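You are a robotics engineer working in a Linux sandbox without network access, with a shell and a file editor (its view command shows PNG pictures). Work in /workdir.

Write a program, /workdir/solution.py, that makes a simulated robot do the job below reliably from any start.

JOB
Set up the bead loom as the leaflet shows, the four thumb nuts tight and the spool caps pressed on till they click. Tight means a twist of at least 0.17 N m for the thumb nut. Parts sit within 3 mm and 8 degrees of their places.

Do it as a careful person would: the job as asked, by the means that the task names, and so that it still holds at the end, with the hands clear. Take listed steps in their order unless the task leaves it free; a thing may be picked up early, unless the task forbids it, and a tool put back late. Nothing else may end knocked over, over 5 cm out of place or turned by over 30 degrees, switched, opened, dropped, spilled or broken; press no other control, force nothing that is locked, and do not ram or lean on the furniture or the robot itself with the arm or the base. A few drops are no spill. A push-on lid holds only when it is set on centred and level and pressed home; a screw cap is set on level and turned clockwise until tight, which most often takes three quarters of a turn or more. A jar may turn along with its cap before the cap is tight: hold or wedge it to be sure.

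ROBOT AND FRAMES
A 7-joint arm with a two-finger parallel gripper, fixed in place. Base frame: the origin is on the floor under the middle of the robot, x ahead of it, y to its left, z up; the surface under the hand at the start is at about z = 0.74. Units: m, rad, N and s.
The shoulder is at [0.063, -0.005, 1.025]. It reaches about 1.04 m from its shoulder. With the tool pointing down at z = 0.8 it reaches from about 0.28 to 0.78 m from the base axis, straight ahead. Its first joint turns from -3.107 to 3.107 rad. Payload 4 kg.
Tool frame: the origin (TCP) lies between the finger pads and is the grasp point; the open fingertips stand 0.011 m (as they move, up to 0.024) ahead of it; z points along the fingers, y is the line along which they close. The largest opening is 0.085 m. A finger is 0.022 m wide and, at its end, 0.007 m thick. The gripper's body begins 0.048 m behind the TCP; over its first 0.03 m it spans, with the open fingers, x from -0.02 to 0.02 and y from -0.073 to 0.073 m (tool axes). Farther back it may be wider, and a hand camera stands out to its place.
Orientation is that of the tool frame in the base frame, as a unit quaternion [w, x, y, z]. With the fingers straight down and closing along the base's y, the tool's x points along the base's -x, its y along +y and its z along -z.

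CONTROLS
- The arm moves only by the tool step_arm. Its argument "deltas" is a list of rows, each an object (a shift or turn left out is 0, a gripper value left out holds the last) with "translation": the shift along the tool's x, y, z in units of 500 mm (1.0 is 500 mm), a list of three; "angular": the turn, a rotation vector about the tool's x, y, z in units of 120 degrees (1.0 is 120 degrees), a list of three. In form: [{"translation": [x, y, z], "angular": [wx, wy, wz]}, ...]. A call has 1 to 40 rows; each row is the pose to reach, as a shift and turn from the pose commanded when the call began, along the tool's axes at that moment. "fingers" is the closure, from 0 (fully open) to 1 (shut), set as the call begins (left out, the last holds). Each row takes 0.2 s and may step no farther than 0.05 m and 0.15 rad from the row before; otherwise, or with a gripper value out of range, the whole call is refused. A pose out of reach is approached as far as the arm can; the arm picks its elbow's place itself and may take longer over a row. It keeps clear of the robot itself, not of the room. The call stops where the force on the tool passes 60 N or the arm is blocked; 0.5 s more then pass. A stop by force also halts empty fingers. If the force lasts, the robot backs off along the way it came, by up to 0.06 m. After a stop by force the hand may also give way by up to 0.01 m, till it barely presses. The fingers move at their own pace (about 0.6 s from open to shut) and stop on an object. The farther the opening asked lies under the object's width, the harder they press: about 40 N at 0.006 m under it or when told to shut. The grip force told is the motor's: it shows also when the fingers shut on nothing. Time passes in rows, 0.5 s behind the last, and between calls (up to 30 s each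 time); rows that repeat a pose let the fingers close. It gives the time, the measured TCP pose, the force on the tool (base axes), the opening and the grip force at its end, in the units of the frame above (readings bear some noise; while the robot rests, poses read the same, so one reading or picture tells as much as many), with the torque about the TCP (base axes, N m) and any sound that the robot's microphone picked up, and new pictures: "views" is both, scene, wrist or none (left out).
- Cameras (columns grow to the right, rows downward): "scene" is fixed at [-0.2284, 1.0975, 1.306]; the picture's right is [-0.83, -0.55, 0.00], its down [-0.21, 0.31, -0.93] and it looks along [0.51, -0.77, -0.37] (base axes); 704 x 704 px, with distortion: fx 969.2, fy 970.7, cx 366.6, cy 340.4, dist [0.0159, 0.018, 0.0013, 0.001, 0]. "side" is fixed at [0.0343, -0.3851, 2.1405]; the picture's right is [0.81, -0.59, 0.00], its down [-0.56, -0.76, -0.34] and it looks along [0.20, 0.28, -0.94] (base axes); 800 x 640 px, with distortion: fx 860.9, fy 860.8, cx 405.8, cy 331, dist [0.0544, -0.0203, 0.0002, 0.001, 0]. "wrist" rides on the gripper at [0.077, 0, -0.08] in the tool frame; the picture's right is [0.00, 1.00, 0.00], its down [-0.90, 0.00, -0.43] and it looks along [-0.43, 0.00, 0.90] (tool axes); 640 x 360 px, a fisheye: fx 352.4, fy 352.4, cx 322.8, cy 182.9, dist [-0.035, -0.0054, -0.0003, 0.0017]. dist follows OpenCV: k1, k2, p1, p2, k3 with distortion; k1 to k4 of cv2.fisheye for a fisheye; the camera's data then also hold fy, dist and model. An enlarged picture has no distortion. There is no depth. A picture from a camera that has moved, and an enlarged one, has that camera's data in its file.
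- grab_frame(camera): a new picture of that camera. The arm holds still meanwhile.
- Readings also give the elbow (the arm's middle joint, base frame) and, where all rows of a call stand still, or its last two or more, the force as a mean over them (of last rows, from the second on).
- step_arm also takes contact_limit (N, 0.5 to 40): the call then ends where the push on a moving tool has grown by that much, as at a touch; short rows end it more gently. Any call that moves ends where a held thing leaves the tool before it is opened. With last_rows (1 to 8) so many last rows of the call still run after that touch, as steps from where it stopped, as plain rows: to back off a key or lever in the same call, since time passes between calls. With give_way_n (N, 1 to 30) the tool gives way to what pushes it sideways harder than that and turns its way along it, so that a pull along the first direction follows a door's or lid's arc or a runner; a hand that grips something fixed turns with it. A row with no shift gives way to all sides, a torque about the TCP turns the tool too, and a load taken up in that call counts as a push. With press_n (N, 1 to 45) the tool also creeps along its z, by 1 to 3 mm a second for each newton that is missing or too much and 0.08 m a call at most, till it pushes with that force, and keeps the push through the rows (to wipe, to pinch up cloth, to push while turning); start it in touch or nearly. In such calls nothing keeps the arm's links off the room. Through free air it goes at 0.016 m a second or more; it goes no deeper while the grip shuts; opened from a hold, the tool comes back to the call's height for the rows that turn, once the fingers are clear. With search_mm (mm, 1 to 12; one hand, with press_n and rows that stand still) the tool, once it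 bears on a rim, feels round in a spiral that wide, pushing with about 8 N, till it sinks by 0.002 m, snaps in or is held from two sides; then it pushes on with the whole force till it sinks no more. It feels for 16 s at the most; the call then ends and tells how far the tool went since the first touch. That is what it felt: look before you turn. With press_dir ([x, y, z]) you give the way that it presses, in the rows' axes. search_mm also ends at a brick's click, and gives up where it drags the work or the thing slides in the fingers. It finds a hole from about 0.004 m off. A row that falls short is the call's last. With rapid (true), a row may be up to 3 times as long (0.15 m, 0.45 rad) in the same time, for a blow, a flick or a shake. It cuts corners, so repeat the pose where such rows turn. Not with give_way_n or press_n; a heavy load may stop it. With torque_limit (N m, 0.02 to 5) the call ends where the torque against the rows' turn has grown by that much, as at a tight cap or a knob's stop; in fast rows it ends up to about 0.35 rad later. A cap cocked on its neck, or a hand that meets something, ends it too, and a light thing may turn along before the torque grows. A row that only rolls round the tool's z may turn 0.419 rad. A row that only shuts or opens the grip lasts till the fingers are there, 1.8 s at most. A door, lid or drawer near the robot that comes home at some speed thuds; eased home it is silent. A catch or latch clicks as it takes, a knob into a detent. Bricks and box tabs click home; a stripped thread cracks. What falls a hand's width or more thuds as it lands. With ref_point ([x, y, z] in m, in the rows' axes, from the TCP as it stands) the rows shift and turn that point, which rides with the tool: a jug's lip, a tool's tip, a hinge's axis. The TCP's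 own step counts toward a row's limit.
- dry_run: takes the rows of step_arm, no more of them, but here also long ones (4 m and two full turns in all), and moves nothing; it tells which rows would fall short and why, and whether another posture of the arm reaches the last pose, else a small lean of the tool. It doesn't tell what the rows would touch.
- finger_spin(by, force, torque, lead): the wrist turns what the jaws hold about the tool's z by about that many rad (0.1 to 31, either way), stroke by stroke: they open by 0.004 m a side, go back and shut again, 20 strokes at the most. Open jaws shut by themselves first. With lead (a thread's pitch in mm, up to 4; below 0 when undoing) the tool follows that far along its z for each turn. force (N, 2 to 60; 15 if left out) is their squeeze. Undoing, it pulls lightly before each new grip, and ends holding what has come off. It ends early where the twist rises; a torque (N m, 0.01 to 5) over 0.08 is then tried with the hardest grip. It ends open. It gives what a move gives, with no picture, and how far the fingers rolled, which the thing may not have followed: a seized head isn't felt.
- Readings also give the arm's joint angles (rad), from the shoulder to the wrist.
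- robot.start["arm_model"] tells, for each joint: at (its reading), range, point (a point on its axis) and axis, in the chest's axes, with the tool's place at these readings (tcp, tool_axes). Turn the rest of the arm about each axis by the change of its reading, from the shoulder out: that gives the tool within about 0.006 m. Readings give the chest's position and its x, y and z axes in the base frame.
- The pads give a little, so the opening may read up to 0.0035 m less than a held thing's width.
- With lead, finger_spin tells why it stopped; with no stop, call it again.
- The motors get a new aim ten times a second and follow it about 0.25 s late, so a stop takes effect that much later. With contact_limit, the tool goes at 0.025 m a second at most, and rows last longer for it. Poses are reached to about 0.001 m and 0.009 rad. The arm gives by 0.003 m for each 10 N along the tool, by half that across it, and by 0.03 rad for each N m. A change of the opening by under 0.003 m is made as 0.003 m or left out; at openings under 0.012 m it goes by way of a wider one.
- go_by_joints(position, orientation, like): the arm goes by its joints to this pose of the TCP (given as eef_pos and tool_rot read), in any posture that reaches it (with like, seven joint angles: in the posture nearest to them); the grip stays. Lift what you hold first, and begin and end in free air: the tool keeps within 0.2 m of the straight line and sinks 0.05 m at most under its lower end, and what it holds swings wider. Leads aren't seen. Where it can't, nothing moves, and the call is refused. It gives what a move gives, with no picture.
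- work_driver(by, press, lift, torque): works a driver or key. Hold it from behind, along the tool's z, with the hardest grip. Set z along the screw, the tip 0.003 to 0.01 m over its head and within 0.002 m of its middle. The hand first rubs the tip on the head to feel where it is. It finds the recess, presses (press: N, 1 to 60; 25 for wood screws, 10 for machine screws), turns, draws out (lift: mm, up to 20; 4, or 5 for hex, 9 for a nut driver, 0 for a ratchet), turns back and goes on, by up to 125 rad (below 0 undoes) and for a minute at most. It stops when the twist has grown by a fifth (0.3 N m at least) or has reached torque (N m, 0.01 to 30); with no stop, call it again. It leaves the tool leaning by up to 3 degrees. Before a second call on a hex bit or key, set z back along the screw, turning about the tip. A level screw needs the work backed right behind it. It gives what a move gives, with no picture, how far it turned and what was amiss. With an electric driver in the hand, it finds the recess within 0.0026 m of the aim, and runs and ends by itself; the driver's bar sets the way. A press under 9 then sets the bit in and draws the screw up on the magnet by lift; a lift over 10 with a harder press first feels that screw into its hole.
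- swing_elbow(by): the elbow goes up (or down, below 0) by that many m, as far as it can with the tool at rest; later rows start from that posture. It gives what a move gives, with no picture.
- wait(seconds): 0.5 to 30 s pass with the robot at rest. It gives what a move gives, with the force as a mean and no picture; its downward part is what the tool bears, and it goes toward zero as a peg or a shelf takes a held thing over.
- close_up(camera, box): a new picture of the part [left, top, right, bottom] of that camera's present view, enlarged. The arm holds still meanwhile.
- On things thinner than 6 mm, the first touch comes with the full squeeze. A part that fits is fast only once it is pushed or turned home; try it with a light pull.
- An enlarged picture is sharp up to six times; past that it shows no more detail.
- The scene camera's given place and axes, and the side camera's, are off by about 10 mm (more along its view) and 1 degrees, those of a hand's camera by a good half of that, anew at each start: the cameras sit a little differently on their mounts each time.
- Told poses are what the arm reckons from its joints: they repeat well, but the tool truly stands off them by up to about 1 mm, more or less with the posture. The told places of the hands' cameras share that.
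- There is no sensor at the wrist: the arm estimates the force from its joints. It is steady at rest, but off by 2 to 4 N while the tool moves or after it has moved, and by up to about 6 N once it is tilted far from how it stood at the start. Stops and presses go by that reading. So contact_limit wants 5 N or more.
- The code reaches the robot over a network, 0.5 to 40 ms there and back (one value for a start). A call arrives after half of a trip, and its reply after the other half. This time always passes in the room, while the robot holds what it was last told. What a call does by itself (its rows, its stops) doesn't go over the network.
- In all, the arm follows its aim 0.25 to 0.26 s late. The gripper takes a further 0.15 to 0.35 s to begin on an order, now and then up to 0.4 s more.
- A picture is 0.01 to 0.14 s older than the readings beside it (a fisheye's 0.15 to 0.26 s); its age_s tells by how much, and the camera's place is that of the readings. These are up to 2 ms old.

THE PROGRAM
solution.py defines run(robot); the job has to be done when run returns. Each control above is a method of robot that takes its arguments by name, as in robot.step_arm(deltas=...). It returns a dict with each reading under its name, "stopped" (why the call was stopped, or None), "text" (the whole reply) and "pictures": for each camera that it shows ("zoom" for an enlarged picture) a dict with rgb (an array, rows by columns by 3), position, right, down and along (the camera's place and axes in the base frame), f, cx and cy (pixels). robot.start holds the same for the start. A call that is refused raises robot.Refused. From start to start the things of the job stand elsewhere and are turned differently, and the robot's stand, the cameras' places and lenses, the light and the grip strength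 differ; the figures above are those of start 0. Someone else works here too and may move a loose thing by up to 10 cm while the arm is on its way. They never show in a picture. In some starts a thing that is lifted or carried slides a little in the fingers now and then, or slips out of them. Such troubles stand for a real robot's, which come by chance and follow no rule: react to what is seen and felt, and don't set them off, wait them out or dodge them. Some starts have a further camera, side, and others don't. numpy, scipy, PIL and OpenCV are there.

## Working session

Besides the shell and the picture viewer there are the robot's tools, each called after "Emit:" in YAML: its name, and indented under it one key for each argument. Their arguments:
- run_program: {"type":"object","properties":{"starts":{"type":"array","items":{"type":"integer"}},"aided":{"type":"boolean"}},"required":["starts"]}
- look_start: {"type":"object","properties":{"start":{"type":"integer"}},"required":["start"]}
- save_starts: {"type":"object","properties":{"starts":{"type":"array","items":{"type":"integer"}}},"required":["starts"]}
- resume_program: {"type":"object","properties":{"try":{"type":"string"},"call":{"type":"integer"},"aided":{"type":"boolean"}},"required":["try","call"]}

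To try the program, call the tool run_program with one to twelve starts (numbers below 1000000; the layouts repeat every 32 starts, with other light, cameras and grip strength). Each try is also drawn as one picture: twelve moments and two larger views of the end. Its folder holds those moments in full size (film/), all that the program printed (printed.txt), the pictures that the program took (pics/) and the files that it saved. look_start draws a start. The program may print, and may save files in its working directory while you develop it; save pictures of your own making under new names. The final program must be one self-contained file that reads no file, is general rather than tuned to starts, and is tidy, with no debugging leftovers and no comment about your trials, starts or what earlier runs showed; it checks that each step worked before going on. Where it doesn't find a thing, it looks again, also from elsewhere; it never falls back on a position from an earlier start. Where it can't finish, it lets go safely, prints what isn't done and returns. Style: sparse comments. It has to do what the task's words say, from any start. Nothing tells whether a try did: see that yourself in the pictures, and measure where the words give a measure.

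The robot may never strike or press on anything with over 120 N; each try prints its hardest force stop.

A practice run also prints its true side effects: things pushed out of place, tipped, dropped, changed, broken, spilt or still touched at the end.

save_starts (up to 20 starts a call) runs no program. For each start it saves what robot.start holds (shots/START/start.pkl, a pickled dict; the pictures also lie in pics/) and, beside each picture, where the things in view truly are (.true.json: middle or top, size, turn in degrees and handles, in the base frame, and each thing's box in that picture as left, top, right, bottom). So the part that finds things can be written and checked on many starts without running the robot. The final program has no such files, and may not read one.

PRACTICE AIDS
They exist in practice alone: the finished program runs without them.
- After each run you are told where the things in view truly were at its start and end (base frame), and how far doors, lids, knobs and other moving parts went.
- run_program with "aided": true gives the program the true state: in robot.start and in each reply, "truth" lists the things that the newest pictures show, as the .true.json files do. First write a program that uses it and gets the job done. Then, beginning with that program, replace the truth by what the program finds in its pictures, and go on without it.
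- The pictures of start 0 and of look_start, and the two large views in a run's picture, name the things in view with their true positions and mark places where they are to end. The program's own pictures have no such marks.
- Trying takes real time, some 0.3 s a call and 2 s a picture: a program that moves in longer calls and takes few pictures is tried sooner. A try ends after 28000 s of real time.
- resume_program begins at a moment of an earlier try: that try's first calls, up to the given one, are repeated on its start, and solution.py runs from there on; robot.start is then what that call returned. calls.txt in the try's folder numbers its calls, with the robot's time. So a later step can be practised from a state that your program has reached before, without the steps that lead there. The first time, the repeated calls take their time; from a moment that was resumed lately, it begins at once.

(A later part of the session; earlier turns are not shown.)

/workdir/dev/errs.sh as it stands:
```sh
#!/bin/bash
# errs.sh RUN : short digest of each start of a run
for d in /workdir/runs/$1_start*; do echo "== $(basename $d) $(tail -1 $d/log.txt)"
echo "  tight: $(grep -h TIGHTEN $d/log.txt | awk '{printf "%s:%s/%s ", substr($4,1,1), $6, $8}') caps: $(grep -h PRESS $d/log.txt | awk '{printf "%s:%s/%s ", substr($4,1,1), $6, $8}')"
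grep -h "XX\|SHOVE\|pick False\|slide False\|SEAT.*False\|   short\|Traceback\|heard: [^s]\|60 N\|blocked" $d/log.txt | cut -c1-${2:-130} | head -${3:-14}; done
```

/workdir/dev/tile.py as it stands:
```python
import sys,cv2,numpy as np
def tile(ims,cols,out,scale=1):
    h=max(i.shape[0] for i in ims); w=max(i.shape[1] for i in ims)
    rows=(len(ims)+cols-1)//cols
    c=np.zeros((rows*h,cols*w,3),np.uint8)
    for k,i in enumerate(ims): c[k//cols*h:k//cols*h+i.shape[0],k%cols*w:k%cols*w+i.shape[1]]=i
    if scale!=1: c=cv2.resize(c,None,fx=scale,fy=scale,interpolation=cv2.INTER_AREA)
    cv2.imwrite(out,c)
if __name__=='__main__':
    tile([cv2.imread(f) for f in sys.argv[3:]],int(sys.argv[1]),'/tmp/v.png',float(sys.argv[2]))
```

```bash
cd /workdir; cp -r src /tmp/src_042; cp -r src dev/src_042; dev/errs.sh 042 150 16; grep -h rss runs/042*/log.txt
```

```text
== 042_start41 1395 1869 cpu 134
  tight: T:0.276/0.6 T:0.344/0.2 T:0.306/0.7 T:0.305/0.7  caps: T:1/-0.7 T:2/-0.0 
501 689 XX slip at (460.5 -192.2 804.0) front 290
501 689 XX watch_hold Trouble('the thumb nut slipped out of the fingers')
1348 1799 pick False lean 17 fit w 50.8/38.2 F 0.1 q3 -0.56
== 042_start43 1906 2523 cpu 202
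  tight: F:0.198/0.3 T:0.268/0.5 T:0.343/0.7 T:0.411/0.4 F:-0.051/0.7 T:0.298/0.7  caps: T:1/0.6 T:2/0.4 
137 201    ! step_arm heard: thud | stopped in row 4: the held thing left the tool F [1.1, 0.2, 0.8] w 0.0093
137 201 XX slip at (592.3 -93.9 925.6) front 290
137 201 XX watch_hold Trouble('the cheek slipped out of the fingers')
203 291 inspect cheek (561.0 -93.2 772.4) tilt 90 moved (0.5 -0.1 0.8) sup 0.85 SEAT (-4.2 42.7 -17.7) False
257 383 pick False lean 48 down w 63.5/52.0 F 0.0 q3 0.93
272 409 XX slip at (472.7 -515.3 802.5) front 290
272 409 XX watch_hold Trouble('the cheek slipped out of the fingers')
460 681 XX slip at (579.5 -257.4 811.8) front 290
460 681 XX watch_hold Trouble('the bridge slipped out of the fingers')
1822 2425 XX inspect Trouble('the roller is not where it was')
== 042_start47 1492 2043 cpu 146
  tight: T:0.331/0.4 T:0.444/0.6 T:0.418/0.6 T:0.319/0.6  caps: T:1/-0.2 T:2/-0.0 
135 201 XX slip at (706.6 130.9 831.5) front 342
135 201 XX watch_hold Trouble('the cheek slipped out of the fingers')
== 042_start48 1488 2072 cpu 145
  tight: T:0.405/0.5 T:0.459/1.0 T:0.393/0.2 T:0.343/0.8  caps: T:1/0.1 T:2/0.4 
22 29    short (50.6 27.3 -2.9)(0.3 0.1 54.5) (-0.5 0.7 1.1 1.0 -0.6 1.7 -0.3)
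80 120 XX pick Trouble('no free way')
106 152    short (4.8 0.3 2.4)(-0.3 -0.2 0.2) (-0.7 0.8 1.1 0.8 -0.7 1.8 -1.2)
== 042_start49 1383 1894 cpu 104
  tight: T:0.314/0.1 T:0.330/0.9 T:0.369/0.9 T:0.378/-0.4  caps: T:1/0.1 T:2/0.3 
== 042_start50 1419 1918 cpu 133
  tight: T:0.296/1.3 T:0.334/0.5 T:0.367/0.4 T:0.394/0.6  caps: T:1/-0.4 T:2/-0.0 
697 950 pick False lean 0 fit w 37.6/25.8 F 0.1 q3 0.18
701 954 XX inspect Trouble('the thumb nut is not where it was')
723 978    short (-3.3 -1.0 -3.8)(0.3 -0.0 -0.1) (-0.5 0.6 0.4 0.8 -0.2 1.7 1.7)
== 042_start51 1425 1984 cpu 111
  tight: T:0.395/0.7 T:0.347/0.6 T:0.252/0.1 T:0.350/0.9  caps: T:1/-0.2 T:2/-0.3 
== 042_start52 1735 2342 cpu 205
  tight: T:0.314/0.8 T:0.414/0.7 T:0.424/0.7 T:0.356/0.5  caps: T:1/-0.0 T:2/0.0 
133 200 XX slip at (526.7 467.4 834.8) front 240
133 200 XX watch_hold Trouble('the cheek slipped out of the fingers')
315 448 XX slip at (498.7 345.9 800.9) front 240
315 448 XX watch_hold Trouble('the roller slipped out of the fingers')
1250 1674 XX slip at (478.9 15.1 822.6) front 240
1250 1674 XX watch_hold Trouble('the black spool slipped out of the fingers')
1277 1704    short (9.3 6.2 2.6)(-1.0 -0.1 2.3) (-0.9 0.8 0.8 0.6 -0.6 1.9 -1.3)
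1280 1706    short (-3.5 -12.1 -2.7)(1.2 -0.1 -2.2) (-0.6 0.8 0.7 0.4 -0.6 1.9 -1.4)
1478 2017 XX slip at (443.3 -243.1 797.7) front 240
1478 2017 XX watch_hold Trouble('the spool cap slipped out of the fingers')
1597 2167 XX slip at (406.8 107.4 885.9) front 240
1597 2167 XX watch_hold Trouble('the teal tin slipped out of the fingers')
1662 2240 inspect teal tin (406.9 107.2 774.9) tilt 1 moved (-0.0 -0.2 0.4) sup 0.89 SEAT (-11.0 21.7 4.0) False
1395 1869 rss 331
1906 2523 rss 342
1492 2043 rss 332
1488 2072 rss 335
1383 1894 rss 315
1419 1918 rss 332
1425 1984 rss 315
1735 2342 rss 343
```

```bash
cd /workdir/runs; grep -n "twist\|TIGHTEN\|ran down\|tightened" 042_start43/log.txt | cut -c1-150; echo; tail -28 042_start43/log.txt | cut -c1-170; echo; sed -n 1,22p 042_start48/log.txt | cut -c1-190
```

```text
142:708 1055 ran down 15 37.99 grip 20.6
143:734 1077 twist z 892.4 [0.9 1.5 1. ] lead 0 [0.15 0.04 0.04]
144:778 1112 twist z 871.2 [ 1.7 -0.4 47.4] lead 35 [0.33 0.26 0.28]
145:789 1121 TIGHTEN False torque 0.198 h 0.3
146:814 1141 twist z 893.2 [ 1.1  0.6 -0.9] lead 0 [0.06 0.1  0.03]
147:858 1175 twist z 871.4 [ 3.2  0.9 46.6] lead 35 [0.41 0.38 0.31]
148:869 1184 TIGHTEN True torque 0.268 h 0.5
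149:869 1184 tightened True
163:992 1383 ran down 15 38.00 grip 21.0
164:1018 1406 twist z 892.0 [ 0.2  1.1 -0.5] lead 0 [-0.04  0.11  0.11]
165:1063 1441 twist z 871.3 [ 1.9  2.  46.7] lead 29 [0.38 0.42 0.38]
166:1073 1449 TIGHTEN True torque 0.343 h 0.7
167:1073 1449 tightened True
180:1184 1642 ran down 13 38.00 grip 20.8
181:1210 1665 twist z 891.6 [ 0.8  0.8 -1.3] lead 0 [-0.02  0.06  0.1 ]
182:1253 1698 twist z 871.2 [ 1.8  2.7 47.1] lead 29 [0.38 0.5  0.44]
183:1263 1706 TIGHTEN True torque 0.411 h 0.4
184:1263 1706 tightened True
197:1371 1887 ran down 13 36.74 grip 20.4
198:1397 1908 twist z 891.9 [ 1.3  1.8 -1.8] lead 0 [0.14 0.23 0.19]
199:1441 1942 twist z 871.3 [ 0.7  2.1 46.4] lead 33 [0.11 0.12 0.14]
200:1452 1951 TIGHTEN False torque -0.051 h 0.7
201:1452 1951 tightened False
206:1473 1981 ran down 3 2.23 grip 20.5
207:1498 2001 twist z 891.9 [ 0.4  1.7 -1.1] lead 0 [0.18 0.16 0.07]
208:1544 2037 twist z 871.3 [-0.5  1.8 47.8] lead 34 [0.41 0.44 0.43]
209:1555 2046 TIGHTEN True torque 0.298 h 0.7
210:1555 2046 tightened True

1814 2414 bed (0.0 -0.4 0.2)(-0.0 0.0 -0.1) sup 0.87
1814 2414 inspect red tin (530.3 -5.6 770.6) tilt 2 moved (-0.7 -0.1 0.6) sup 0.84 SEAT (-0.2 -0.5 -0.7) True
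1814 2414 -- done red tin 17
1814 2414 -- done red tin 18
1818 2420 confirm roller sup 0.58 col 0.00
1818 2420 bed (0.0 0.5 0.1)(0.0 0.0 0.1) sup 0.83
1818 2420 inspect roller (564.4 -107.7 808.3) tilt 88 moved (0.3 -0.1 -0.1) sup 0.58 SEAT (0.6 0.0 -0.2) True
1822 2425 XX inspect Trouble('the roller is not where it was')
1828 2437 unwind (1.1 0.5 -0.0 1.0 0.0 1.6 1.6)
1886 2492 bed (0.0 0.0 0.0)(-0.0 0.0 -0.0) sup 0.84
1886 2492 confirm roller sup 0.58 col -0.00
1886 2492 survey n 1 fix (3.0 2.6 1.3)(0.2 0.4 -0.1) bed (567.9 29.1 740.9)
1886 2492 -- done roller 18
1891 2504 confirm teal tin sup 0.75 col 0.80
1891 2504 bed (0.0 0.6 -0.0)(0.0 -0.0 0.1) sup 0.82
1891 2504 inspect teal tin (533.0 66.3 769.9) tilt 0 moved (0.2 0.3 -0.9) sup 0.75 SEAT (0.3 0.3 -0.9) True
1895 2508 confirm red tin sup 0.88 col 0.89
1895 2508 bed (0.1 -0.5 0.1)(-0.0 0.0 0.0) sup 0.94
1895 2508 inspect red tin (530.7 -5.4 770.4) tilt 1 moved (-0.4 0.0 -0.5) sup 0.88 SEAT (-0.5 -0.5 -0.6) True
1899 2513 confirm roller sup 0.69 col 0.02
1899 2513 bed (-0.5 0.3 -0.1)(0.0 -0.0 0.0) sup 0.89
1899 2513 inspect roller (565.2 -107.3 807.2) tilt 91 moved (0.2 0.3 -1.0) sup 0.69 SEAT (-0.0 0.7 -0.9) True
1903 2520 confirm roller sup 0.52 col -0.00
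1903 2520 bed (0.5 -0.1 0.6)(0.0 0.0 -0.2) sup 0.74
1903 2520 inspect roller (570.5 166.9 807.3) tilt 90 moved (-0.1 0.3 -0.2) sup 0.52 SEAT (-0.5 -1.1 -0.9) True
1903 2520 LOOKED OVER 18
1906 2523 rss 342
1906 2523 cpu 202

3 14 unwind (1.1 0.5 -0.0 1.0 0.0 1.6 1.6)
22 29    short (50.6 27.3 -2.9)(0.3 0.1 54.5) (-0.5 0.7 1.1 1.0 -0.6 1.7 -0.3)
63 70 survey n 18 fix (-1.7 3.2 2.4)(-0.1 0.2 -0.3) bed (495.4 -30.5 740.6)
79 118 inspect cheek (649.6 251.8 770.0) tilt 1 moved (-0.3 -0.1 0.5) sup 0.80 
80 120 XX pick Trouble('no free way')
86 134 unwind (1.1 0.6 -0.0 0.8 0.0 1.7 1.6)
106 152    short (4.8 0.3 2.4)(-0.3 -0.2 0.2) (-0.7 0.8 1.1 0.8 -0.7 1.8 -1.2)
143 186 bed (0.0 -0.1 -0.5)(-0.0 0.0 -0.1) sup 0.75
143 186 survey n 18 fix (-1.7 3.2 2.4)(-0.1 0.2 -0.3) bed (495.5 -30.5 740.8)
147 217 inspect cheek (649.9 251.8 770.0) tilt 0 moved (0.1 -0.1 0.3) sup 0.79 
153 228 pick True lean 0 fit w 16.0/16.0 F 21.9 q3 0.31
158 236 held (-0.2 -0.1 -0.1)(0.2 -0.2 -0.1) sup 0.78
158 236 bed (0.4 0.3 -0.1)(0.0 -0.0 -0.0) sup 0.77
167 249 held (-0.3 -0.0 0.2)(0.1 -0.7 -0.1) sup 0.73
167 249 slide True off (0.1 0.1 1.0)(0.0 -0.4 0.0) F (0.0 2.0 2.3)
174 257 confirm cheek sup 0.81 col -0.13
174 257 bed (-0.1 0.1 -0.3)(-0.0 -0.1 0.1) sup 0.74
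174 257 inspect cheek (447.1 -156.0 789.1) tilt 1 moved (0.0 -0.6 0.3) sup 0.81 SEAT (-0.5 -0.0 -0.5) True
174 257 -- done cheek 0
174 257 -- done cheek 1
179 266 inspect cheek (457.4 244.5 779.1) tilt 0 moved (0.7 -0.1 0.3) sup 0.79 
185 275 pick True lean 0 fit w 16.0/16.0 F 14.2 q3 -0.33
```

View /workdir/runs/042_start43/film.png

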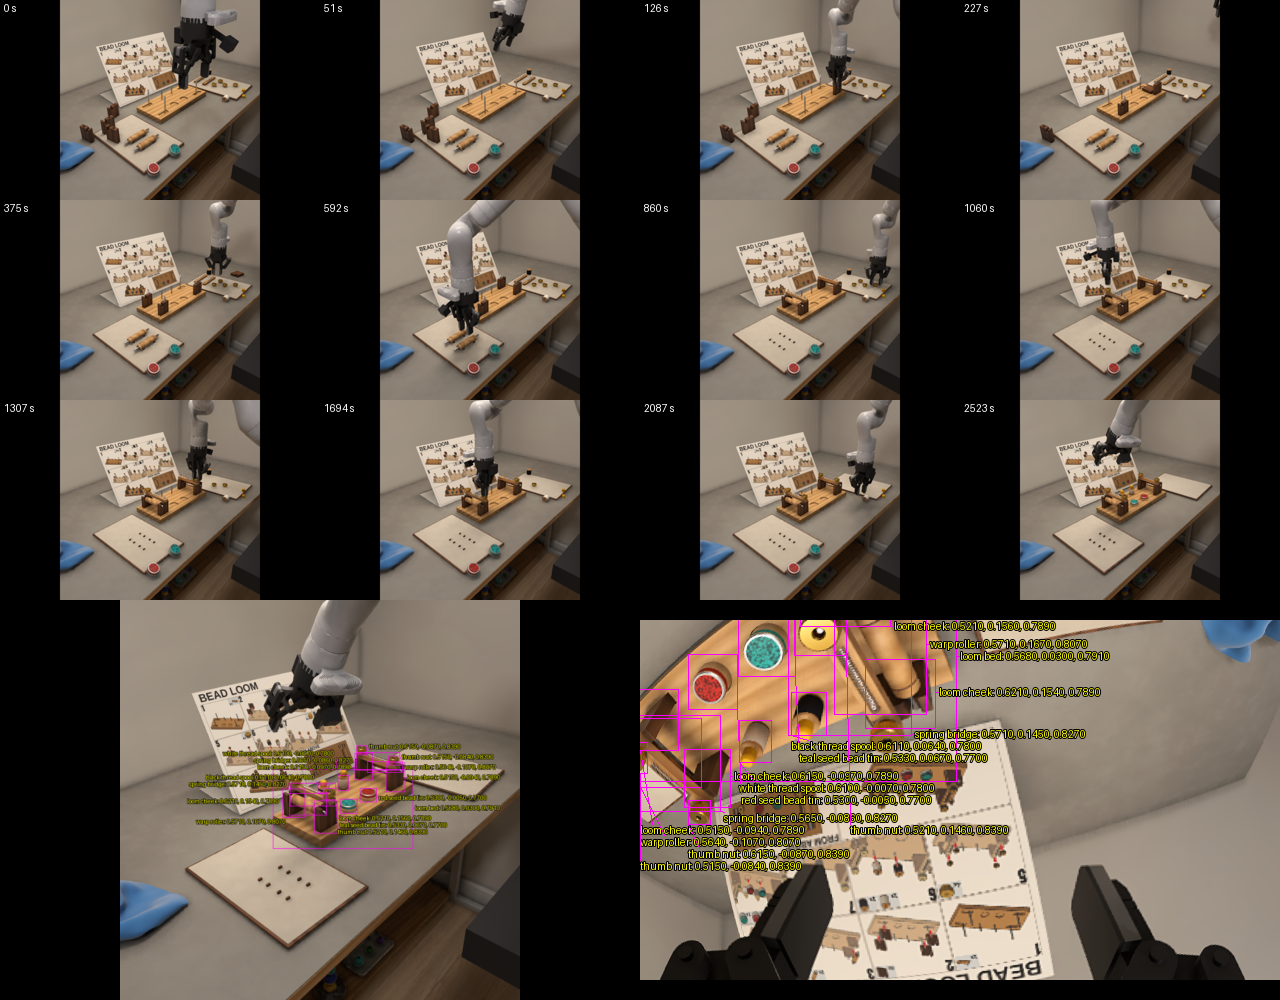

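```bash
cd /workdir; cat src/10_geom.py src/20_shape.py
```

```text
"""Sets up the bead loom: finds the parts with the hand camera, stands them up where needed and fits them."""
import copy
import functools
import itertools

import cv2
import numpy as np
from scipy import ndimage
from scipy.spatial.transform import Rotation

MM = 1e-3
DEG = np.pi / 180
EX, EY, EZ = np.eye(3)


# ---------------------------------------------------------------- geometry

def turn(vector):
    return cv2.Rodrigues(np.asarray(vector, float))[0]


def turn_of(rot):
    return Rotation.from_matrix(rot).as_rotvec()


def frame(place=(0, 0, 0), rot=None):
    pose = np.eye(4)
    pose[:3, 3] = place
    if rot is not None:
        pose[:3, :3] = rot
    return pose


def frames(places, rots):
    poses = np.tile(np.eye(4), (len(places), 1, 1))
    poses[:, :3, :3], poses[:, :3, 3] = rots, places
    return poses


def turns(axis, angles):
    return Rotation.from_rotvec(np.asarray(angles)[:, None] * axis).as_matrix()


def spins(angles, axis=EZ):
    return frames(np.zeros((len(angles), 3)), turns(axis, angles))


def inv(pose):
    return frame(-pose[:3, :3].T @ pose[:3, 3], pose[:3, :3].T)


def apply(pose, points):
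    return np.asarray(points) @ pose[:3, :3].T + pose[:3, 3]


def shifted(pose, shift):
    return frame(pose[:3, 3] + shift, pose[:3, :3])


def nudged(pose, twist):
    return frame(pose[:3, 3] + twist[:3], turn(twist[3:]) @ pose[:3, :3])


def twist_between(start, end):
    return np.r_[end[:3, 3] - start[:3, 3], turn_of(end[:3, :3] @ start[:3, :3].T)]


def dot(a, b):
    return np.einsum('...i,...i->...', a, b)


def norm(v):
    return np.sqrt(dot(v, v))


def unit(v):
    return v / np.maximum(norm(v), 1e-12)[..., None]


def angle(a, b):
    return np.arccos(np.clip(unit(np.asarray(a, float)) @ unit(np.asarray(b, float)), -1, 1))


def wrap(a):
    return (a + np.pi) % (2 * np.pi) - np.pi


def swing(a, b):
    """The shortest turn that takes direction a to direction b."""
    axis = np.cross(a, b)
    if norm(axis) < 1e-9:
        axis = np.cross(a, EX if abs(a[0]) < 0.9 else EY)
    return turn(unit(axis) * angle(a, b))


def spread(low, high, step):
    """Middles of equal pieces of about that length."""
    count = max(1, int(round(abs(high - low) / step)))
    return low + (high - low) * (np.arange(count) + 0.5) / count


def span(low, high, step):
    return np.linspace(low, high, max(2, int(np.ceil(abs(high - low) / step)) + 1))


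def resampled(rows, times, count):
    """The chain of rows, cut anew into that many steps of equal time."""
    ticks = np.linspace(0, times[-1], count + 1)
    return np.stack([np.interp(ticks, times, column) for column in np.transpose(rows)], -1)


def thinned(rows, count):
    """That many of the rows, evenly spread."""
    return rows[np.argsort(np.arange(len(rows)) * 0.618034 % 1)[:count]]


# ---------------------------------------------------------------- models of the things

# Modes of each colour: lightness, red over green and green over blue (logs, against the table), then their spreads.
TINTS = {
    'plain': [(-0.1, 0.0, 0.0, 0.36, 0.03, 0.035), (0.2, 0.02, 0.03, 0.2, 0.03, 0.04), (-0.4, 0.04, 0.05, 0.25, 0.035, 0.04)],
    'wood': [(0.05, 0.185, 0.26, 0.2, 0.04, 0.06), (-0.5, 0.21, 0.28, 0.28, 0.05, 0.07), (0.3, 0.11, 0.25, 0.12, 0.05, 0.06)],
    'walnut': [(-0.4, 0.22, 0.11, 0.22, 0.07, 0.06), (-0.9, 0.2, 0.12, 0.24, 0.07, 0.07)],
    'brass': [(-0.38, 0.19, 0.57, 0.28, 0.05, 0.14), (0.3, 0.08, 0.45, 0.22, 0.09, 0.2), (0.9, 0.0, 0.0, 0.1, 0.1, 0.1)],
    'yellow': [(-0.2, 0.23, 0.92, 0.32, 0.06, 0.26)],
    'teal': [(-0.15, -0.6, -0.06, 0.35, 0.3, 0.06), (0.9, 0.0, 0.0, 0.1, 0.1, 0.1)],
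    'red': [(-0.2, 0.52, -0.06, 0.35, 0.25, 0.06), (-0.6, 1.05, 0.0, 0.4, 0.25, 0.12), (0.9, 0.0, 0.0, 0.1, 0.1, 0.1)],
    'cloth': [(-0.3, -0.48, -0.42, 0.4, 0.14, 0.12)],
    'black': [(-1.55, 0.03, -0.04, 0.28, 0.07, 0.11)],
    'pale': [(0.05, -0.02, -0.03, 0.42, 0.06, 0.07), (0.9, 0.0, 0.0, 0.1, 0.1, 0.1)],
    'any': []}
COLOURS = list(TINTS)


class Shape:
    """A rigid thing, given in mm: edge samples to fit, surface samples with a colour, and solids that hide."""

    def __init__(self, step, inner_weight=0.35):
        self.step, self.inner_weight = step, inner_weight
        self.edge_rows, self.face_rows, self.boxes, self.drums = [], [], [], []

    def add_edge(self, points, tangent, side_a, side_b, radius, weight):
        columns = [np.broadcast_to(c, points.shape) for c in (points * MM, tangent, side_a, side_b)]
        self.edge_rows.append(np.hstack(columns + [np.tile([radius * MM, weight], (len(points), 1))]))

    def add_face(self, points, normal, area, colour):
        extra = np.tile([area * MM ** 2, COLOURS.index(colour)], (len(points), 1))
        self.face_rows.append(np.hstack([points * MM, np.broadcast_to(normal, points.shape), extra]))

    def line(self, a, b, side_a, side_b, rounding=0.0, weight=1.0):
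        a, b = np.array(a, float), np.array(b, float)
        share = spread(0, 1, self.step / norm(b - a))[:, None]
        points = a + (b - a) * share - rounding * (np.array(side_a) + side_b)
        self.add_edge(points, unit(b - a), side_a, side_b, rounding, weight)

    def spokes(self, radius, step):
        theta = spread(0, 2 * np.pi, min(step / radius, 0.55))
        return np.stack([np.cos(theta), np.sin(theta), 0 * theta], 1)

    def ring(self, radius, z, side_a=(0, 1), side_b=(0, 1), at=(0, 0), weight=1.0):
        out = self.spokes(radius, self.step)
        sides = [out * r + EZ * h for r, h in (side_a, side_b)]
        self.add_edge(out * radius + [*at, z], np.cross(EZ, out), *sides, 0, weight)

    def lathe(self, profile, colours, at=(0, 0), weights=None):
        """A turned body from its profile of (radius, z), listed from the bottom up."""
        profile = np.array(profile, float)
        normals = unit(np.diff(profile, axis=0))[:, ::-1] * [1, -1]
        for k in range(1, len(profile) - 1):
            if weights is None or weights[k - 1]:
                self.ring(*profile[k], normals[k - 1], normals[k], at, 1.0 if weights is None else weights[k - 1])
        for (r0, z0), (r1, z1), normal, colour in zip(profile, profile[1:], normals, colours):
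            if r0 == r1 and z1 > z0:
                axis = np.array([[*at, z] for z in spread(z0, z1, self.step)])
                for side in (-1, 1):
                    self.add_edge(axis, EZ, 0 * EZ, 0 * EZ, side * r0, 1.0)
                self.drums.append(np.array([*at, r0, z0, z1]) * MM)
            length = np.hypot(r1 - r0, z1 - z0)
            shares = spread(0, 1, 1.5 * self.step / length)
            for share in shares:
                r, z = r0 + (r1 - r0) * share, z0 + (z1 - z0) * share
                out = self.spokes(r, 1.5 * self.step)
                area = 2 * np.pi * r * length / len(shares) / len(out)
                self.add_face(out * r + [*at, z], out * normal[0] + EZ * normal[1], area, colour)

    def block(self, low, high, colour, without=()):
        low, high = np.array(low, float), np.array(high, float)
        self.boxes.append(np.array([low, high]) * MM)
        for axis, side in itertools.product(range(3), (-1, 1)):
            if (axis, side) not in without:
                ticks = [spread(a, b, 1.5 * self.step) for a, b in zip(low, high)]
                ticks[axis] = [high[axis] if side > 0 else low[axis]]
                points = np.array(list(itertools.product(*ticks)))
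                area = np.prod(np.delete(high - low, axis)) / len(points)
                self.add_face(points, np.eye(3)[axis] * side, area, colour)

    def prism(self, outline, half, rounding):
        """The edges of an anticlockwise outline in (x, z) that is drawn out along y."""
        corners = np.array([[x, 0, z] for x, z in outline], float)
        normals = unit(np.cross(EY, np.roll(corners, -1, 0) - corners))
        for k, a in enumerate(corners):
            b = corners[(k + 1) % len(corners)]
            for side in (-EY, EY):
                self.line(a + side * half, b + side * half, normals[k], side, rounding)
            convex = np.cross(normals[k], normals[k - 1])[1] > 0
            self.line(a - EY * half, a + EY * half, normals[k - 1], normals[k], rounding * convex, 1.0 if convex else 0.3)

    def done(self):
        self.edge = np.vstack(self.edge_rows)
        self.face = np.vstack(self.face_rows)
        self.hulls = [np.array(list(itertools.product(*box.T))) for box in self.boxes]
        self.hulls += [np.vstack([self.spokes(1, 0.4) * r + [x, y, z] for z in heights]) for x, y, r, *heights in self.drums]
        every = np.vstack(self.hulls + [self.face[:, :3]])
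        self.low, self.high, self.radius = every.min(0), every.max(0), norm(every).max()
        rims = self.edge[self.edge[:, 6:9].any(1)]
        self.rims = thinned(rims[:, :3] + rims[:, 12:13] * (rims[:, 6:9] + rims[:, 9:12]), 160)
        self.patches = thinned(self.face, 400).copy()
        self.patches[:, 6] *= len(self.face) / len(self.patches)
        return self

    def holds(self, points, grow=0.0):
        inside = np.zeros(points.shape[:-1], bool)
        for low, high in self.boxes:
            inside |= ((points > low - grow) & (points < high + grow)).all(-1)
        for x, y, r, z0, z1 in self.drums:
            inside |= (norm(points[..., :2] - [x, y]) < r + grow) & (points[..., 2] > z0 - grow) & (points[..., 2] < z1 + grow)
        return inside

    def hides(self, eye, points, grow):
        """Which points lie behind the solids, as seen from the eye (all in the shape's frame)."""
        rays = np.ascontiguousarray((points - eye).T)
        rays[np.abs(rays) < 1e-9] = 1e-9
        hidden = np.zeros(len(points), bool)
        if self.boxes:
            low, high = np.array(self.boxes).swapaxes(0, 1) - eye
            a, b = (low - grow)[..., None] / rays, (high + grow)[..., None] / rays
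            near, far = np.minimum(a, b).max(1), np.maximum(a, b).min(1)
            hidden |= ((near < far) & (near < 1) & (far > 0)).any(0)
        if self.drums:
            x, y, r, z0, z1 = np.array(self.drums).T[..., None]
            x, y, flat = eye[0] - x, eye[1] - y, rays[0] ** 2 + rays[1] ** 2
            middle = -(rays[0] * x + rays[1] * y) / flat
            half = np.sqrt(np.maximum(middle ** 2 - (x ** 2 + y ** 2 - (r + grow) ** 2) / flat, 0))
            a, b, inset = (z0 - eye[2]) / rays[2], (z1 - eye[2]) / rays[2], -grow / np.abs(rays[2])
            near = np.maximum(middle - half, np.minimum(a, b) + inset)
            far = np.minimum(middle + half, np.maximum(a, b) - inset)
            hidden |= ((near < far) & (near < 1) & (far > 0)).any(0)
        return hidden

    def outline(self, eye):
        """The edge samples that show from the eye: points, tangents, weights and their numbers."""
        point, tangent, side_a, side_b = (self.edge[:, k:k + 3] for k in (0, 3, 6, 9))
        radius, weight = self.edge[:, 12], self.edge[:, 13]
        sight = unit(eye - point)
        shows_a, shows_b = dot(side_a, sight) > 0, dot(side_b, sight) > 0
        tube = ~side_a.any(1)
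        across, outward = unit(np.cross(tangent, sight)), unit(side_a + side_b)
        across *= np.where(tube, 1, np.sign(dot(across, outward)))[:, None]
        inner = shows_a & shows_b
        point = point + radius[:, None] * np.where(inner[:, None], outward, across)
        weight = np.where(inner & (radius > 0), self.inner_weight, 1) * weight
        keep = np.flatnonzero(tube | shows_a | shows_b)
        keep = keep[~self.hides(eye, point[keep], -0.45 * MM)]
        return point[keep], tangent[keep], weight[keep], keep
```

```bash
cd /workdir; cat src/25_models.py src/30_view.py; cat dev/sub.py
```

```text
# The bed's frame: on the table under its middle, x along it, the wells at -y.
BED_TOP, SLOT_FLOOR, WELL_FLOOR, ROD_TOP, PIN_TOP = 23.0, 19.0, 19.0, 102.0, 64.5
RODS = [(x, y) for x in (-115, 115) for y in (-50, 50)]
PINS = [(-36, 42), (36, 42)]
WELLS = [(-36, -36), (36, -36)]
MAT_LENGTH, MAT_WIDTHS, MAT_TOP = 300.0, (200.0, 210.0), 9.0
LEAFLET_WIDTH, LEAFLET_LENGTH, LEAFLET_LEAN = 422.0, 320.0, 35 * DEG


def mirrored(half):
    return half + [(r, -z) for r, z in half[::-1]]


def bed_board(step, inner_weight):
    shape = Shape(step, inner_weight)
    shape.prism([(-170, 0), (170, 0), (170, BED_TOP), (-170, BED_TOP)], 75, 0.5)
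    shape.block((-170, -75, 0), (170, 75, BED_TOP), 'wood')
    return shape


def bed_shape():
    shape = bed_board(3.0, 0.35)
    for x, y in RODS:
        slot = [(np.sign(x) * u, np.sign(y) * v, BED_TOP)
                for u, v in ((98.3, 41.3), (151.6, 41.3), (151.6, 58.6), (98.3, 58.6))]
        for k in range(4):
            shape.line(slot[k], slot[(k + 1) % 4], EZ, EZ)
    for places, top in ((RODS, ROD_TOP), (PINS, PIN_TOP)):
        for at in places:
            shape.lathe([(2.92, BED_TOP), (2.92, top - 1.2), (2.0, top), (0, top)], ['any'] * 3, at, [0.5, 1])
    for at in WELLS:
        shape.ring(19.9, BED_TOP, at=at)
    return shape.done()


def mat_shape(width):
    shape = Shape(5.0)
    x, y = MAT_LENGTH / 2, width / 2
    shape.prism([(-x, 0), (x, 0), (x, MAT_TOP - 1), (-x, MAT_TOP - 1)], y, 1.0)
    felt = [(u * (x - 4.8), v * (y - 4.8), MAT_TOP - 0.5) for u, v in ((-1, -1), (1, -1), (1, 1), (-1, 1))]
    for k in range(4):
        shape.line(felt[k], felt[(k + 1) % 4], EZ, EZ)
    shape.block((-x, -y, 0), (x, y, MAT_TOP - 1), 'any')
    return shape.done()


def leaflet_shape():
    """The front board, standing on the y axis, before it is leant back."""
    shape = Shape(8.0)
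    y = LEAFLET_WIDTH / 2
    shape.line((0, -y, 0), (0, y, 0), -EX, -EX)
    for side in (-y, y):
        shape.line((0, side, 0), (0, side, 0.7 * LEAFLET_LENGTH), -EX, -EX)
    shape.block((0, -y, 0), (3, y, LEAFLET_LENGTH), 'any')
    shape.done().hulls = [np.array(list(itertools.product([0], span(-y - 4, y + 4, 30), span(-4, LEAFLET_LENGTH, 30)))) * MM]
    return shape


def cheek_shape():
    shape = Shape(1.6)
    shape.prism([(-26, -30), (26, -30), (26, 30), (16.6, 30), (16.6, 14), (7.4, 14), (7.4, 30), (-26, 30)], 8, 0.6)
    shape.block((-26, -8, -30), (7.4, 8, 30), 'walnut', [(0, 1)])
    shape.block((16.6, -8, -30), (26, 8, 30), 'walnut', [(0, -1)])
    shape.block((7.4, -8, -30), (16.6, 8, 14), 'walnut', [(0, -1), (0, 1)])
    shape.boxes.append(np.array([(-26, -8, -30), (26, 8, 14)]) * MM)
    shape.ring(3.65, 30, at=(-10, 0), weight=2.0)
    shape.ring(3.65, -30, (0, -1), (0, -1), at=(-10, 0))
    return shape.done()


def bridge_shape():
    shape = Shape(2.0)
    shape.prism([(-61, -6), (61, -6), (61, 6), (-61, 6)], 9, 0.3)
    shape.block((-61, -9, -6), (61, 9, 6), 'wood')
    top = shape.face_rows[-1]
    top[(np.abs(top[:, 0]) < 32 * MM) & (np.abs(top[:, 1]) < 4 * MM), 7] = COLOURS.index('any')
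    shape.block((-31, -2.5, 6), (31, 2.5, 8.5), 'any')
    for side in (-3.8, 3.8):
        shape.add_edge(spread(-31, 31, 2.0)[:, None] * EX + 6.2 * EZ, EX, 0 * EZ, 0 * EZ, side, 0.7)
    for x in (-50, 50):
        shape.ring(3.65, 6, at=(x, 0), weight=2.0)
        shape.ring(3.65, -6, (0, -1), (0, -1), at=(x, 0))
    return shape.done()


def roller_shape():
    shape = Shape(1.8)
    half = [(0, -60), (3, -60), (4, -59), (4, -40), (9, -40), (11, -38), (11, -31.9), (11, -30.1)]
    colours = ['pale', 'pale', 'pale', 'wood', 'wood', 'wood', 'any']
    weights = [0.5, 0, 0.5, 1, 0.2, 1, 1]
    shape.lathe(mirrored(half), colours + ['wood'] + colours[::-1], weights=weights + weights[::-1])
    return shape.done()


def nut_shape():
    shape = Shape(1.2)
    shape.lathe([(0, -7), (3.3, -7), (4.3, -8), (9, -8), (9, -2), (11.5, -2), (12.9, -1), (12.9, 7), (11.5, 8),
                 (4.3, 8), (3.3, 7), (0, 7)], ['any', 'any'] + ['brass'] * 7 + ['any', 'any'],
                weights=[1, 0.5, 1, 0.3, 0.3, 1, 1, 0.5, 0.5, 1])
    return shape.done()


def spool_shape(thread):
    shape = Shape(1.4)
    half = [(0, -15), (3.5, -15), (4.55, -16), (12.5, -16), (13, -15), (13, -13), (13.35, -12.9)]
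    colours = ['any', 'wood', 'wood', 'wood', 'wood', 'any']
    weights = [1, 0.5, 1, 0.2, 0, 1]
    shape.lathe(mirrored(half), colours + [thread] + colours[::-1], weights=weights + weights[::-1])
    return shape.done()


def cap_shape():
    shape = Shape(1.0)
    shape.lathe([(0, -6), (3, -6), (4.2, -7), (8, -7), (8, 4.3), (6, 7), (0, 7)], ['any'] + ['yellow'] * 5,
                weights=[1.5, 0.7, 1, 0.4, 1])
    return shape.done()


def tin_shape(beads):
    shape = Shape(1.6)
    shape.lathe([(0, -11), (18, -11), (19.1, -9.8), (19.1, 3.9), (19.1, 8.7), (19.1, 9.8), (18.05, 11), (16, 11),
                 (0, 11)], ['pale', 'pale', 'pale', beads, 'pale', 'pale', 'pale', beads],
                weights=[0.3, 0.5, 1, 1, 0.3, 1, 1.5])
    return shape.done()


def finger_tip(opening):
    """How far (m) the fingertips stand ahead of the TCP: the fingers swing on links as they close."""
    return np.sqrt(0.0575 ** 2 - (0.037 - (0.085 - opening) / 2) ** 2) - 0.033


def hand_shape(opening):
    shape = Shape(2.0)
    gap, tip = opening / 2 / MM, finger_tip(opening) / MM
    knuckle = 64 + 0.24 * gap
    for side in (-1, 1):
        for x, y0, y1, z0, z1 in ((11, gap, gap + 7, tip - 38, tip), (8, gap + 7, gap + 14, tip - 45, tip - 6),
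                                  (14, gap, gap + 19, tip - 52, tip - 37), (14, gap + 14, gap + 33, tip - 62, tip - 42),
                                  (19, 6, gap + 16, -84, tip - 42), (11, gap + 14, knuckle, -94, tip - 60)):
            low, high = sorted((side * y0, side * y1))
            shape.boxes.append(np.array([(-x, low, z0), (x, high, z1)]) * MM)
        inner, outer = side * gap, side * (gap + 7)
        shape.line((11, inner, tip), (11, outer, tip), EX, EZ)
        shape.line((11, inner, tip - 12), (11, inner, tip), EX, -side * EY)
        shape.line((11, outer, tip - 6), (11, outer, tip), EX, side * EY)
    shape.boxes += [np.array(box) * MM for box in (((-20, -42, -102), (20, 42, -48)),)]
    shape.add_face(np.zeros((1, 3)), EZ, 0, 'any')
    return shape.done()


# ---------------------------------------------------------------- pictures and fitting

PIXEL_SHIFT = -0.5
EDGE_LOGS = np.log(np.arange(256, dtype=np.float32) + 20)
EDGE_CHANNELS = np.array([[0.33, 0.9, -0.4], [0.34, -0.9, -0.4], [0.33, 0.0, 0.8]], np.float32)
EDGE_FLOOR = 0.02


def told_camera(picture):
    rot = np.array([picture['right'], picture['down'], picture['along']], float).T
    return frame(picture['position'], Rotation.from_matrix(rot).as_matrix())


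class View:
    """An enlarged picture of the hand camera. The rig holds the camera's correction, shared by all views."""

    def __init__(self, picture, rig):
        self.rig = rig
        self.told = told_camera(picture)
        self.f = picture['f']
        self.centre = np.array([picture['cx'], picture['cy']])
        self.rgb = picture['rgb']
        self.size = np.array(self.rgb.shape[1::-1])
        self.hand, self.load = None, []
        self.bins = self.ground = None

    @property
    def pose(self):
        return self.told @ self.rig.fix

    @property
    def tool(self):
        return self.pose @ inv(self.rig.eye)

    def project(self, points):
        local = apply(inv(self.pose), points)
        return self.f * local[..., :2] / np.maximum(local[..., 2:], 1e-4) + self.centre + PIXEL_SHIFT

    def inside(self, pixels, margin=0):
        off = np.abs(pixels - (self.size - 1) / 2) - (self.size - 1) / 2 + margin
        return (off[..., 0] <= 0) & (off[..., 1] <= 0)

    def plane(self, grid, z):
        """The homography from a grid's (column, row) at that height to pixels."""
        lens = np.array([[self.f, 0, self.centre[0] + PIXEL_SHIFT], [0, self.f, self.centre[1] + PIXEL_SHIFT], [0, 0, 1]])
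        return lens @ inv(self.pose)[:3] @ np.array([[0, CELL, grid[0]], [CELL, 0, grid[1]], [0, 0, z], [0, 0, 1]])

    def features(self, pixels, blur):
        """Blurred lightness and hue at the pixels."""
        box = np.array(cv2.boundingRect(pixels.reshape(-1, 2).astype(np.float32)))
        low = np.clip(box[:2] - 3 * blur, 0, self.size - 2).astype(int)
        high = np.clip(box[:2] + box[2:] + 3 * blur + 1, low + 2, self.size).astype(int)
        logs = cv2.LUT(self.rgb[low[1]:high[1], low[0]:high[0]], EDGE_LOGS)
        return sample(cv2.GaussianBlur(logs, (0, 0), blur), pixels - low) @ EDGE_CHANNELS

    def cover(self, shape, pose, ground, grow=0.0):
        for hull in shape.hulls:
            points = apply(pose, hull + grow * np.sign(hull - hull.mean(0)))
            points = points[apply(inv(self.pose), points)[:, 2] > 4 * MM]
            if len(points) > 2:
                cv2.fillConvexPoly(self.ground, cv2.convexHull(self.project(points).round().astype(np.int32)), ground)

    def hidden(self, points, others):
        eye = self.pose[:3, 3]
        hidden, sights = np.zeros(len(points), bool), unit(points[::4] - eye)
        carried = [(shape, self.tool @ pose) for shape, pose in [(self.hand, np.eye(4))] + self.load]
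        for shape, pose in list(others) + carried:
            if (norm(np.cross(sights, pose[:3, 3] - eye)) < shape.radius + MM).any():
                back = inv(pose)
                hidden |= shape.hides(apply(back, eye), apply(back, points), 0.8 * MM)
        return hidden


def sample(image, pixels):
    pixels = np.asarray(pixels, np.float32)
    flat = pixels.reshape(-1, 2)
    width = 1024
    padded = np.zeros(((len(flat) // width + 1) * width, 2), np.float32)
    padded[:len(flat)] = flat
    values = cv2.remap(image, padded.reshape(-1, width, 2), None, cv2.INTER_LINEAR, borderMode=cv2.BORDER_REPLICATE)
    return values.reshape(len(padded), -1)[:len(flat)].reshape(pixels.shape[:-1] + image.shape[2:])


def match_edges(view, shape, pose, reach, others=()):
    """For each edge sample in sight, how far off (m) the picture's nearest clear edge lies."""
    camera = view.pose
    local, tangents, weights, numbers = shape.outline(apply(inv(pose), camera[:3, 3]))
    points = apply(pose, local)
    pixels = view.project(points)
    keep = np.flatnonzero(view.inside(pixels, 4))
    keep = keep[~view.hidden(points[keep], others)]
    if len(keep) < 6:
        return None
    points, pixels = points[keep], pixels[keep]
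    along = view.project(points + 1e-4 * tangents[keep] @ pose[:3, :3].T) - pixels
    seen = apply(inv(camera), points)
    scale = view.f / seen[:, 2]
    weights = weights[keep] * np.minimum(1, 1.3 * norm(along) / (1e-4 * scale))
    along = unit(along)
    normals = along[:, ::-1] * [1, -1]
    reach_px = max(reach * np.median(scale), 1.2)
    pitch = max(0.7, reach_px / 5)
    least = 1.0 if view.f < 1500 else 1.5
    blur = min((b for b in (1.0, 1.5, 2.5, 4.0, 7.0) if b >= least), key=lambda b: abs(b - 0.8 * pitch))
    steps = np.arange(-11, 12) * pitch
    probe = pixels[:, None] + steps[None, :, None] * normals[:, None]
    left, right = view.features(np.array([probe + s * 1.2 * blur * along[:, None] for s in (-1, 1)]), blur)
    values = left + right
    slope = norm(values[:, 2:] - values[:, :-2]) * blur / (4 * pitch)
    slope = np.maximum(slope - 0.3 * norm(left - right)[:, 1:-1], 0)
    middle = slope[:, 1:-1]
    peaks = (middle >= slope[:, :-2]) & (middle > slope[:, 2:])
    clear = middle ** 2 / (middle ** 2 + EDGE_FLOOR ** 2)
    merit = peaks * clear * middle ** 0.3 * np.exp(-0.5 * (steps[2:-2] / reach_px) ** 2)
    best, rows = merit.argmax(1), np.arange(len(keep))
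    a, b, c = (slope[rows, best + k] for k in range(3))
    offsets = steps[best + 2] + pitch * np.clip(0.5 * (a - c) / np.minimum(a - 2 * b + c, -1e-9), -1, 1)
    pull = np.c_[normals, -(normals * seen[:, :2]).sum(1) / seen[:, 2]]
    return dict(points=points, seen=seen, pull=pull, offsets=offsets / scale, weights=weights, numbers=numbers[keep],
                clear=(peaks * clear)[rows, best], pixel=1 / np.median(scale), pixels=pixels, normals=normals)


def pose_rows(match, view, pose):
    pull = match['pull'] @ view.pose[:3, :3].T
    return np.c_[pull, np.cross(match['points'] - pose[:3, 3], pull)]


def trust(match, reach):
    width = max(0.5 * reach, 0.6 * match['pixel'])
    fits = 1 / (1 + (match['offsets'] / width) ** 2) ** 2
    return match['weights'] * match['clear'] * fits / (3 * width) ** 2


def looseness(shift, rot, axes=np.eye(3)):
    """Weights of a prior, from its spreads along and about the given axes."""
    weights = np.zeros((6, 6))
    weights[:3, :3] = axes @ np.diag(1 / np.broadcast_to(shift, 3) ** 2) @ axes.T
    weights[3:, 3:] = axes @ np.diag(1 / np.broadcast_to(rot, 3) ** 2) @ axes.T
    return weights


def fit(shape, pose, views, reaches, prior, others=(), anchor=None):
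    """Moves the pose till the shape's edges lie on those of the pictures."""
    anchor = pose if anchor is None else anchor
    for reach in reaches:
        normal, pushed = prior.copy(), prior @ twist_between(pose, anchor)
        for view in views:
            match = match_edges(view, shape, pose, reach * MM, others)
            if match is not None:
                rows = pose_rows(match, view, pose)
                weighted = rows.T * trust(match, reach * MM)
                normal += weighted @ rows
                pushed += weighted @ match['offsets']
        pose = nudged(pose, np.linalg.solve(normal, pushed))
    return pose


def edge_support(shape, pose, views, others=(), within=0.35 * MM):
    """The share of the edges in sight that the pictures bear out, and their length."""
    found = total = 0.0
    for view in views:
        match = match_edges(view, shape, pose, 1.5 * within, others)
        if match is not None:
            width = max(within, 0.9 * match['pixel'])
            found += (match['weights'] * match['clear'] * np.exp(-0.5 * (match['offsets'] / width) ** 2)).sum()
            total += match['weights'].sum()
    return found / max(total, 1e-9), total * shape.step * MM


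def calibrate(shape, pose, views, reaches, prior):
    """Fits the pose of a large thing and the camera's correction together."""
    rig, anchor = views[0].rig, pose
    for reach in reaches:
        normal = np.zeros((12, 12))
        normal[:6, :6], normal[6:, 6:] = prior, looseness(8 * MM, 0.8 * DEG)
        pushed = normal @ np.r_[twist_between(pose, anchor), twist_between(rig.fix, np.eye(4))]
        for view in views:
            match = match_edges(view, shape, pose, reach * MM)
            if match is None:
                continue
            camera_rows = -np.c_[match['pull'], np.cross(match['seen'], match['pull'])]
            rows = np.c_[pose_rows(match, view, pose), camera_rows]
            weighted = rows.T * trust(match, reach * MM)
            own, push = weighted @ rows, weighted @ match['offsets']
            # Each view may be off a little by itself, as the arm's own reckoning is.
            gain = own[:, 6:] @ np.linalg.inv(own[6:, 6:] + looseness(0.25 * MM, 0.0005))
            normal += own - gain @ own[6:]
            pushed += push - gain @ push[6:]
        step = np.linalg.solve(normal, pushed)
        pose, rig.fix = nudged(pose, step[:6]), rig.fix @ frame(step[6:9], turn(step[9:]))
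    return pose
def sub(path, old, new, count=1):
    path = '/workdir/' + path
    s = open(path).read(); assert old in s, (path, old); open(path, 'w').write(s.replace(old, new, count))
def between(path, start, end, new):
    path = '/workdir/' + path
    s = open(path).read(); a = s.index(start); b = s.index(end, a) if end else len(s); open(path, 'w').write(s[:a] + new + s[b:])
```

```bash
cd /workdir/runs; sed -n 76,84p 042_start48/calls.txt | cut -c1-260; for k in roller cheek bridge "thumb nut" "black spool" "white spool" "spool cap" "teal tin" "red tin"; do echo "$k: $(cat 039_*/log.txt 042_*/log.txt | grep "confirm $k sup" | sed 's/.*sup //' | awk '{print $1}' | sort -n | awk '{a[NR]=$1} END {print NR, a[1], a[2], a[3], a[int(NR/10)+1], a[int(NR/2)], a[NR]}')"; done; ls ../shots/20 ../shots/20/pics; cat ../dev/lib.py
```

```text
76 113.3 s swing_elbow
77 114.2 s swing_elbow
78 118.3 s step_arm
79 118.3 s close_up
80 120.1 s swing_elbow
81 121.5 s step_arm
82 122.6 s step_arm
83 123.7 s step_arm
84 124.8 s swing_elbow
roller: 62 0.52 0.53 0.54 0.57 0.65 0.75
cheek: 67 0.63 0.64 0.67 0.71 0.78 0.87
bridge: 32 0.71 0.74 0.75 0.75 0.78 0.83
thumb nut: 64 0.70 0.70 0.71 0.75 0.81 0.86
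black spool: 16 0.74 0.74 0.75 0.74 0.77 0.81
white spool: 15 0.67 0.67 0.68 0.67 0.71 0.74
spool cap: 60 0.68 0.72 0.78 0.79 0.84 0.88
teal tin: 29 0.73 0.75 0.82 0.82 0.87 0.93
red tin: 29 0.75 0.77 0.84 0.84 0.89 0.95
../shots/20:
pics
start.pkl

../shots/20/pics:
000_scene.json
000_scene.png
000_scene.true.json
000_side.json
000_side.png
000_side.true.json
000_wrist.json
000_wrist.png
000_wrist.true.json
import sys,glob,pickle,os
sys.path.insert(0,'/workdir/dev')
exec(compile(''.join(open(f).read() for f in sorted(glob.glob('/workdir/src/*.py'))),'src','exec'))
from tile import tile
def start(k): return pickle.load(open(f'/workdir/shots/{k}/start.pkl','rb'))
def draw(view,shape,pose,im=None,col=(0,255,0),others=(),reach=.5):
    im=view.rgb[...,::-1].copy() if im is None else im
    m=match_edges(view,shape,pose,reach*MM,others)
    if m is None: return im
    for p,n,c,o in zip(m['pixels'],m['normals'],m['clear'],m['offsets']):
        t=n[::-1]*[1,-1]*1.5
        good=c>.5 and abs(o)<max(.35*MM,m['pixel'])
        cv2.line(im,tuple(((p-t)*16).astype(int).tolist()),tuple(((p+t)*16).astype(int).tolist()),col if good else (0,0,255),1,cv2.LINE_AA,4)
    return im
class Rig:
    def __init__(s): s.fix=np.eye(4); s.mount=np.eye(4)
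    @property
    def eye(s): return s.mount@s.fix
def survey(k):
    f=sorted(glob.glob(f'/workdir/runs/*_start{k}/survey.pkl'))[-1]
    d=pickle.load(open(f,'rb')); rig=Rig(); views=[]
    for s in d['shots']:
        v=View(dict(s['pic'],rgb=cv2.imdecode(s['png'],1)),rig); v.tag=s['tag']; v.truth=s['truth']; v.hand=hand_shape(s['opening']); v.told_tool=s['tool']; views.append(v)
    m=np.mean([inv(v.told_tool)@v.told for v in views],0); u,_,w=np.linalg.svd(m[:3,:3]); rig.mount=frame(m[:3,3],u@w)
    return rig,views,d['start']
def ortho(views,z=.745,res=.001,x0=.15,x1=1.05,y0=-.7,y1=.7):
    X,Y=np.meshgrid(np.arange(x1,x0,-res),np.arange(y1,y0,-res),indexing='ij'); P=np.stack([X,Y,0*X+z],-1)
    best=np.full(X.shape,9.); out=np.zeros(X.shape+(3,),np.uint8)
    for v in views:
        px=v.project(P); ok=v.inside(px,2)
        ok[ok]=~v.hidden(P[ok],[])
        d=norm(P[...,:2]-v.pose[:2,3]); ok&=d<best; best[ok]=d[ok]; out[ok]=sample(v.rgb,px[ok])
    return out
def calibrated(k):
    rig,views,st=survey(k); rig.fix,P=pickle.load(open('/workdir/dev/cal.pkl','rb'))[k]
    return rig,views,st,P
def kind_of(n): return next(k for k in KINDS if all(w in n.split() for w in k.name.split()))
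def load_scene(k):
    rig,views,st=survey(k); d=pickle.load(open(f'/workdir/dev/scene{k}.pkl','rb')); rig.fix=d['fix']
    S=Scene(views[:2]); S.__dict__.update(d['scene']); S.mats=[(mat_shape(w),p) for w,p in d['mats']]
    S.loose=[Thing(kind_of(n),p) for n,p in d['loose']]
    return rig,views,st,S
def crops(views,place,things,r=.045,size=250,others=()):
    out=[]
    for v in views:
        c=v.project(place); h=r*v.f/apply(inv(v.pose),place)[2]; s=size/(2*h)
        im=cv2.warpAffine(v.rgb[...,::-1],np.array([[s,0,size/2-s*c[0]],[0,s,size/2-s*c[1]]]),(size,size),flags=cv2.INTER_CUBIC)
        for t in things:
            m=match_edges(v,t.shape,t.pose,.5*MM,others)
            if m is None: continue
            for p,cl,o in zip((m['pixels']-c)*s+size/2,m['clear'],m['offsets']):
                cv2.circle(im,tuple(p.round().astype(int).tolist()),0,(0,255,0) if cl>.5 and abs(o)<max(.35*MM,m['pixel']) else (0,0,255),-1)
        out.append(im)
    while len(out)<6: out.append(np.zeros((size,size,3),np.uint8))
    return np.hstack(out[:6])
```

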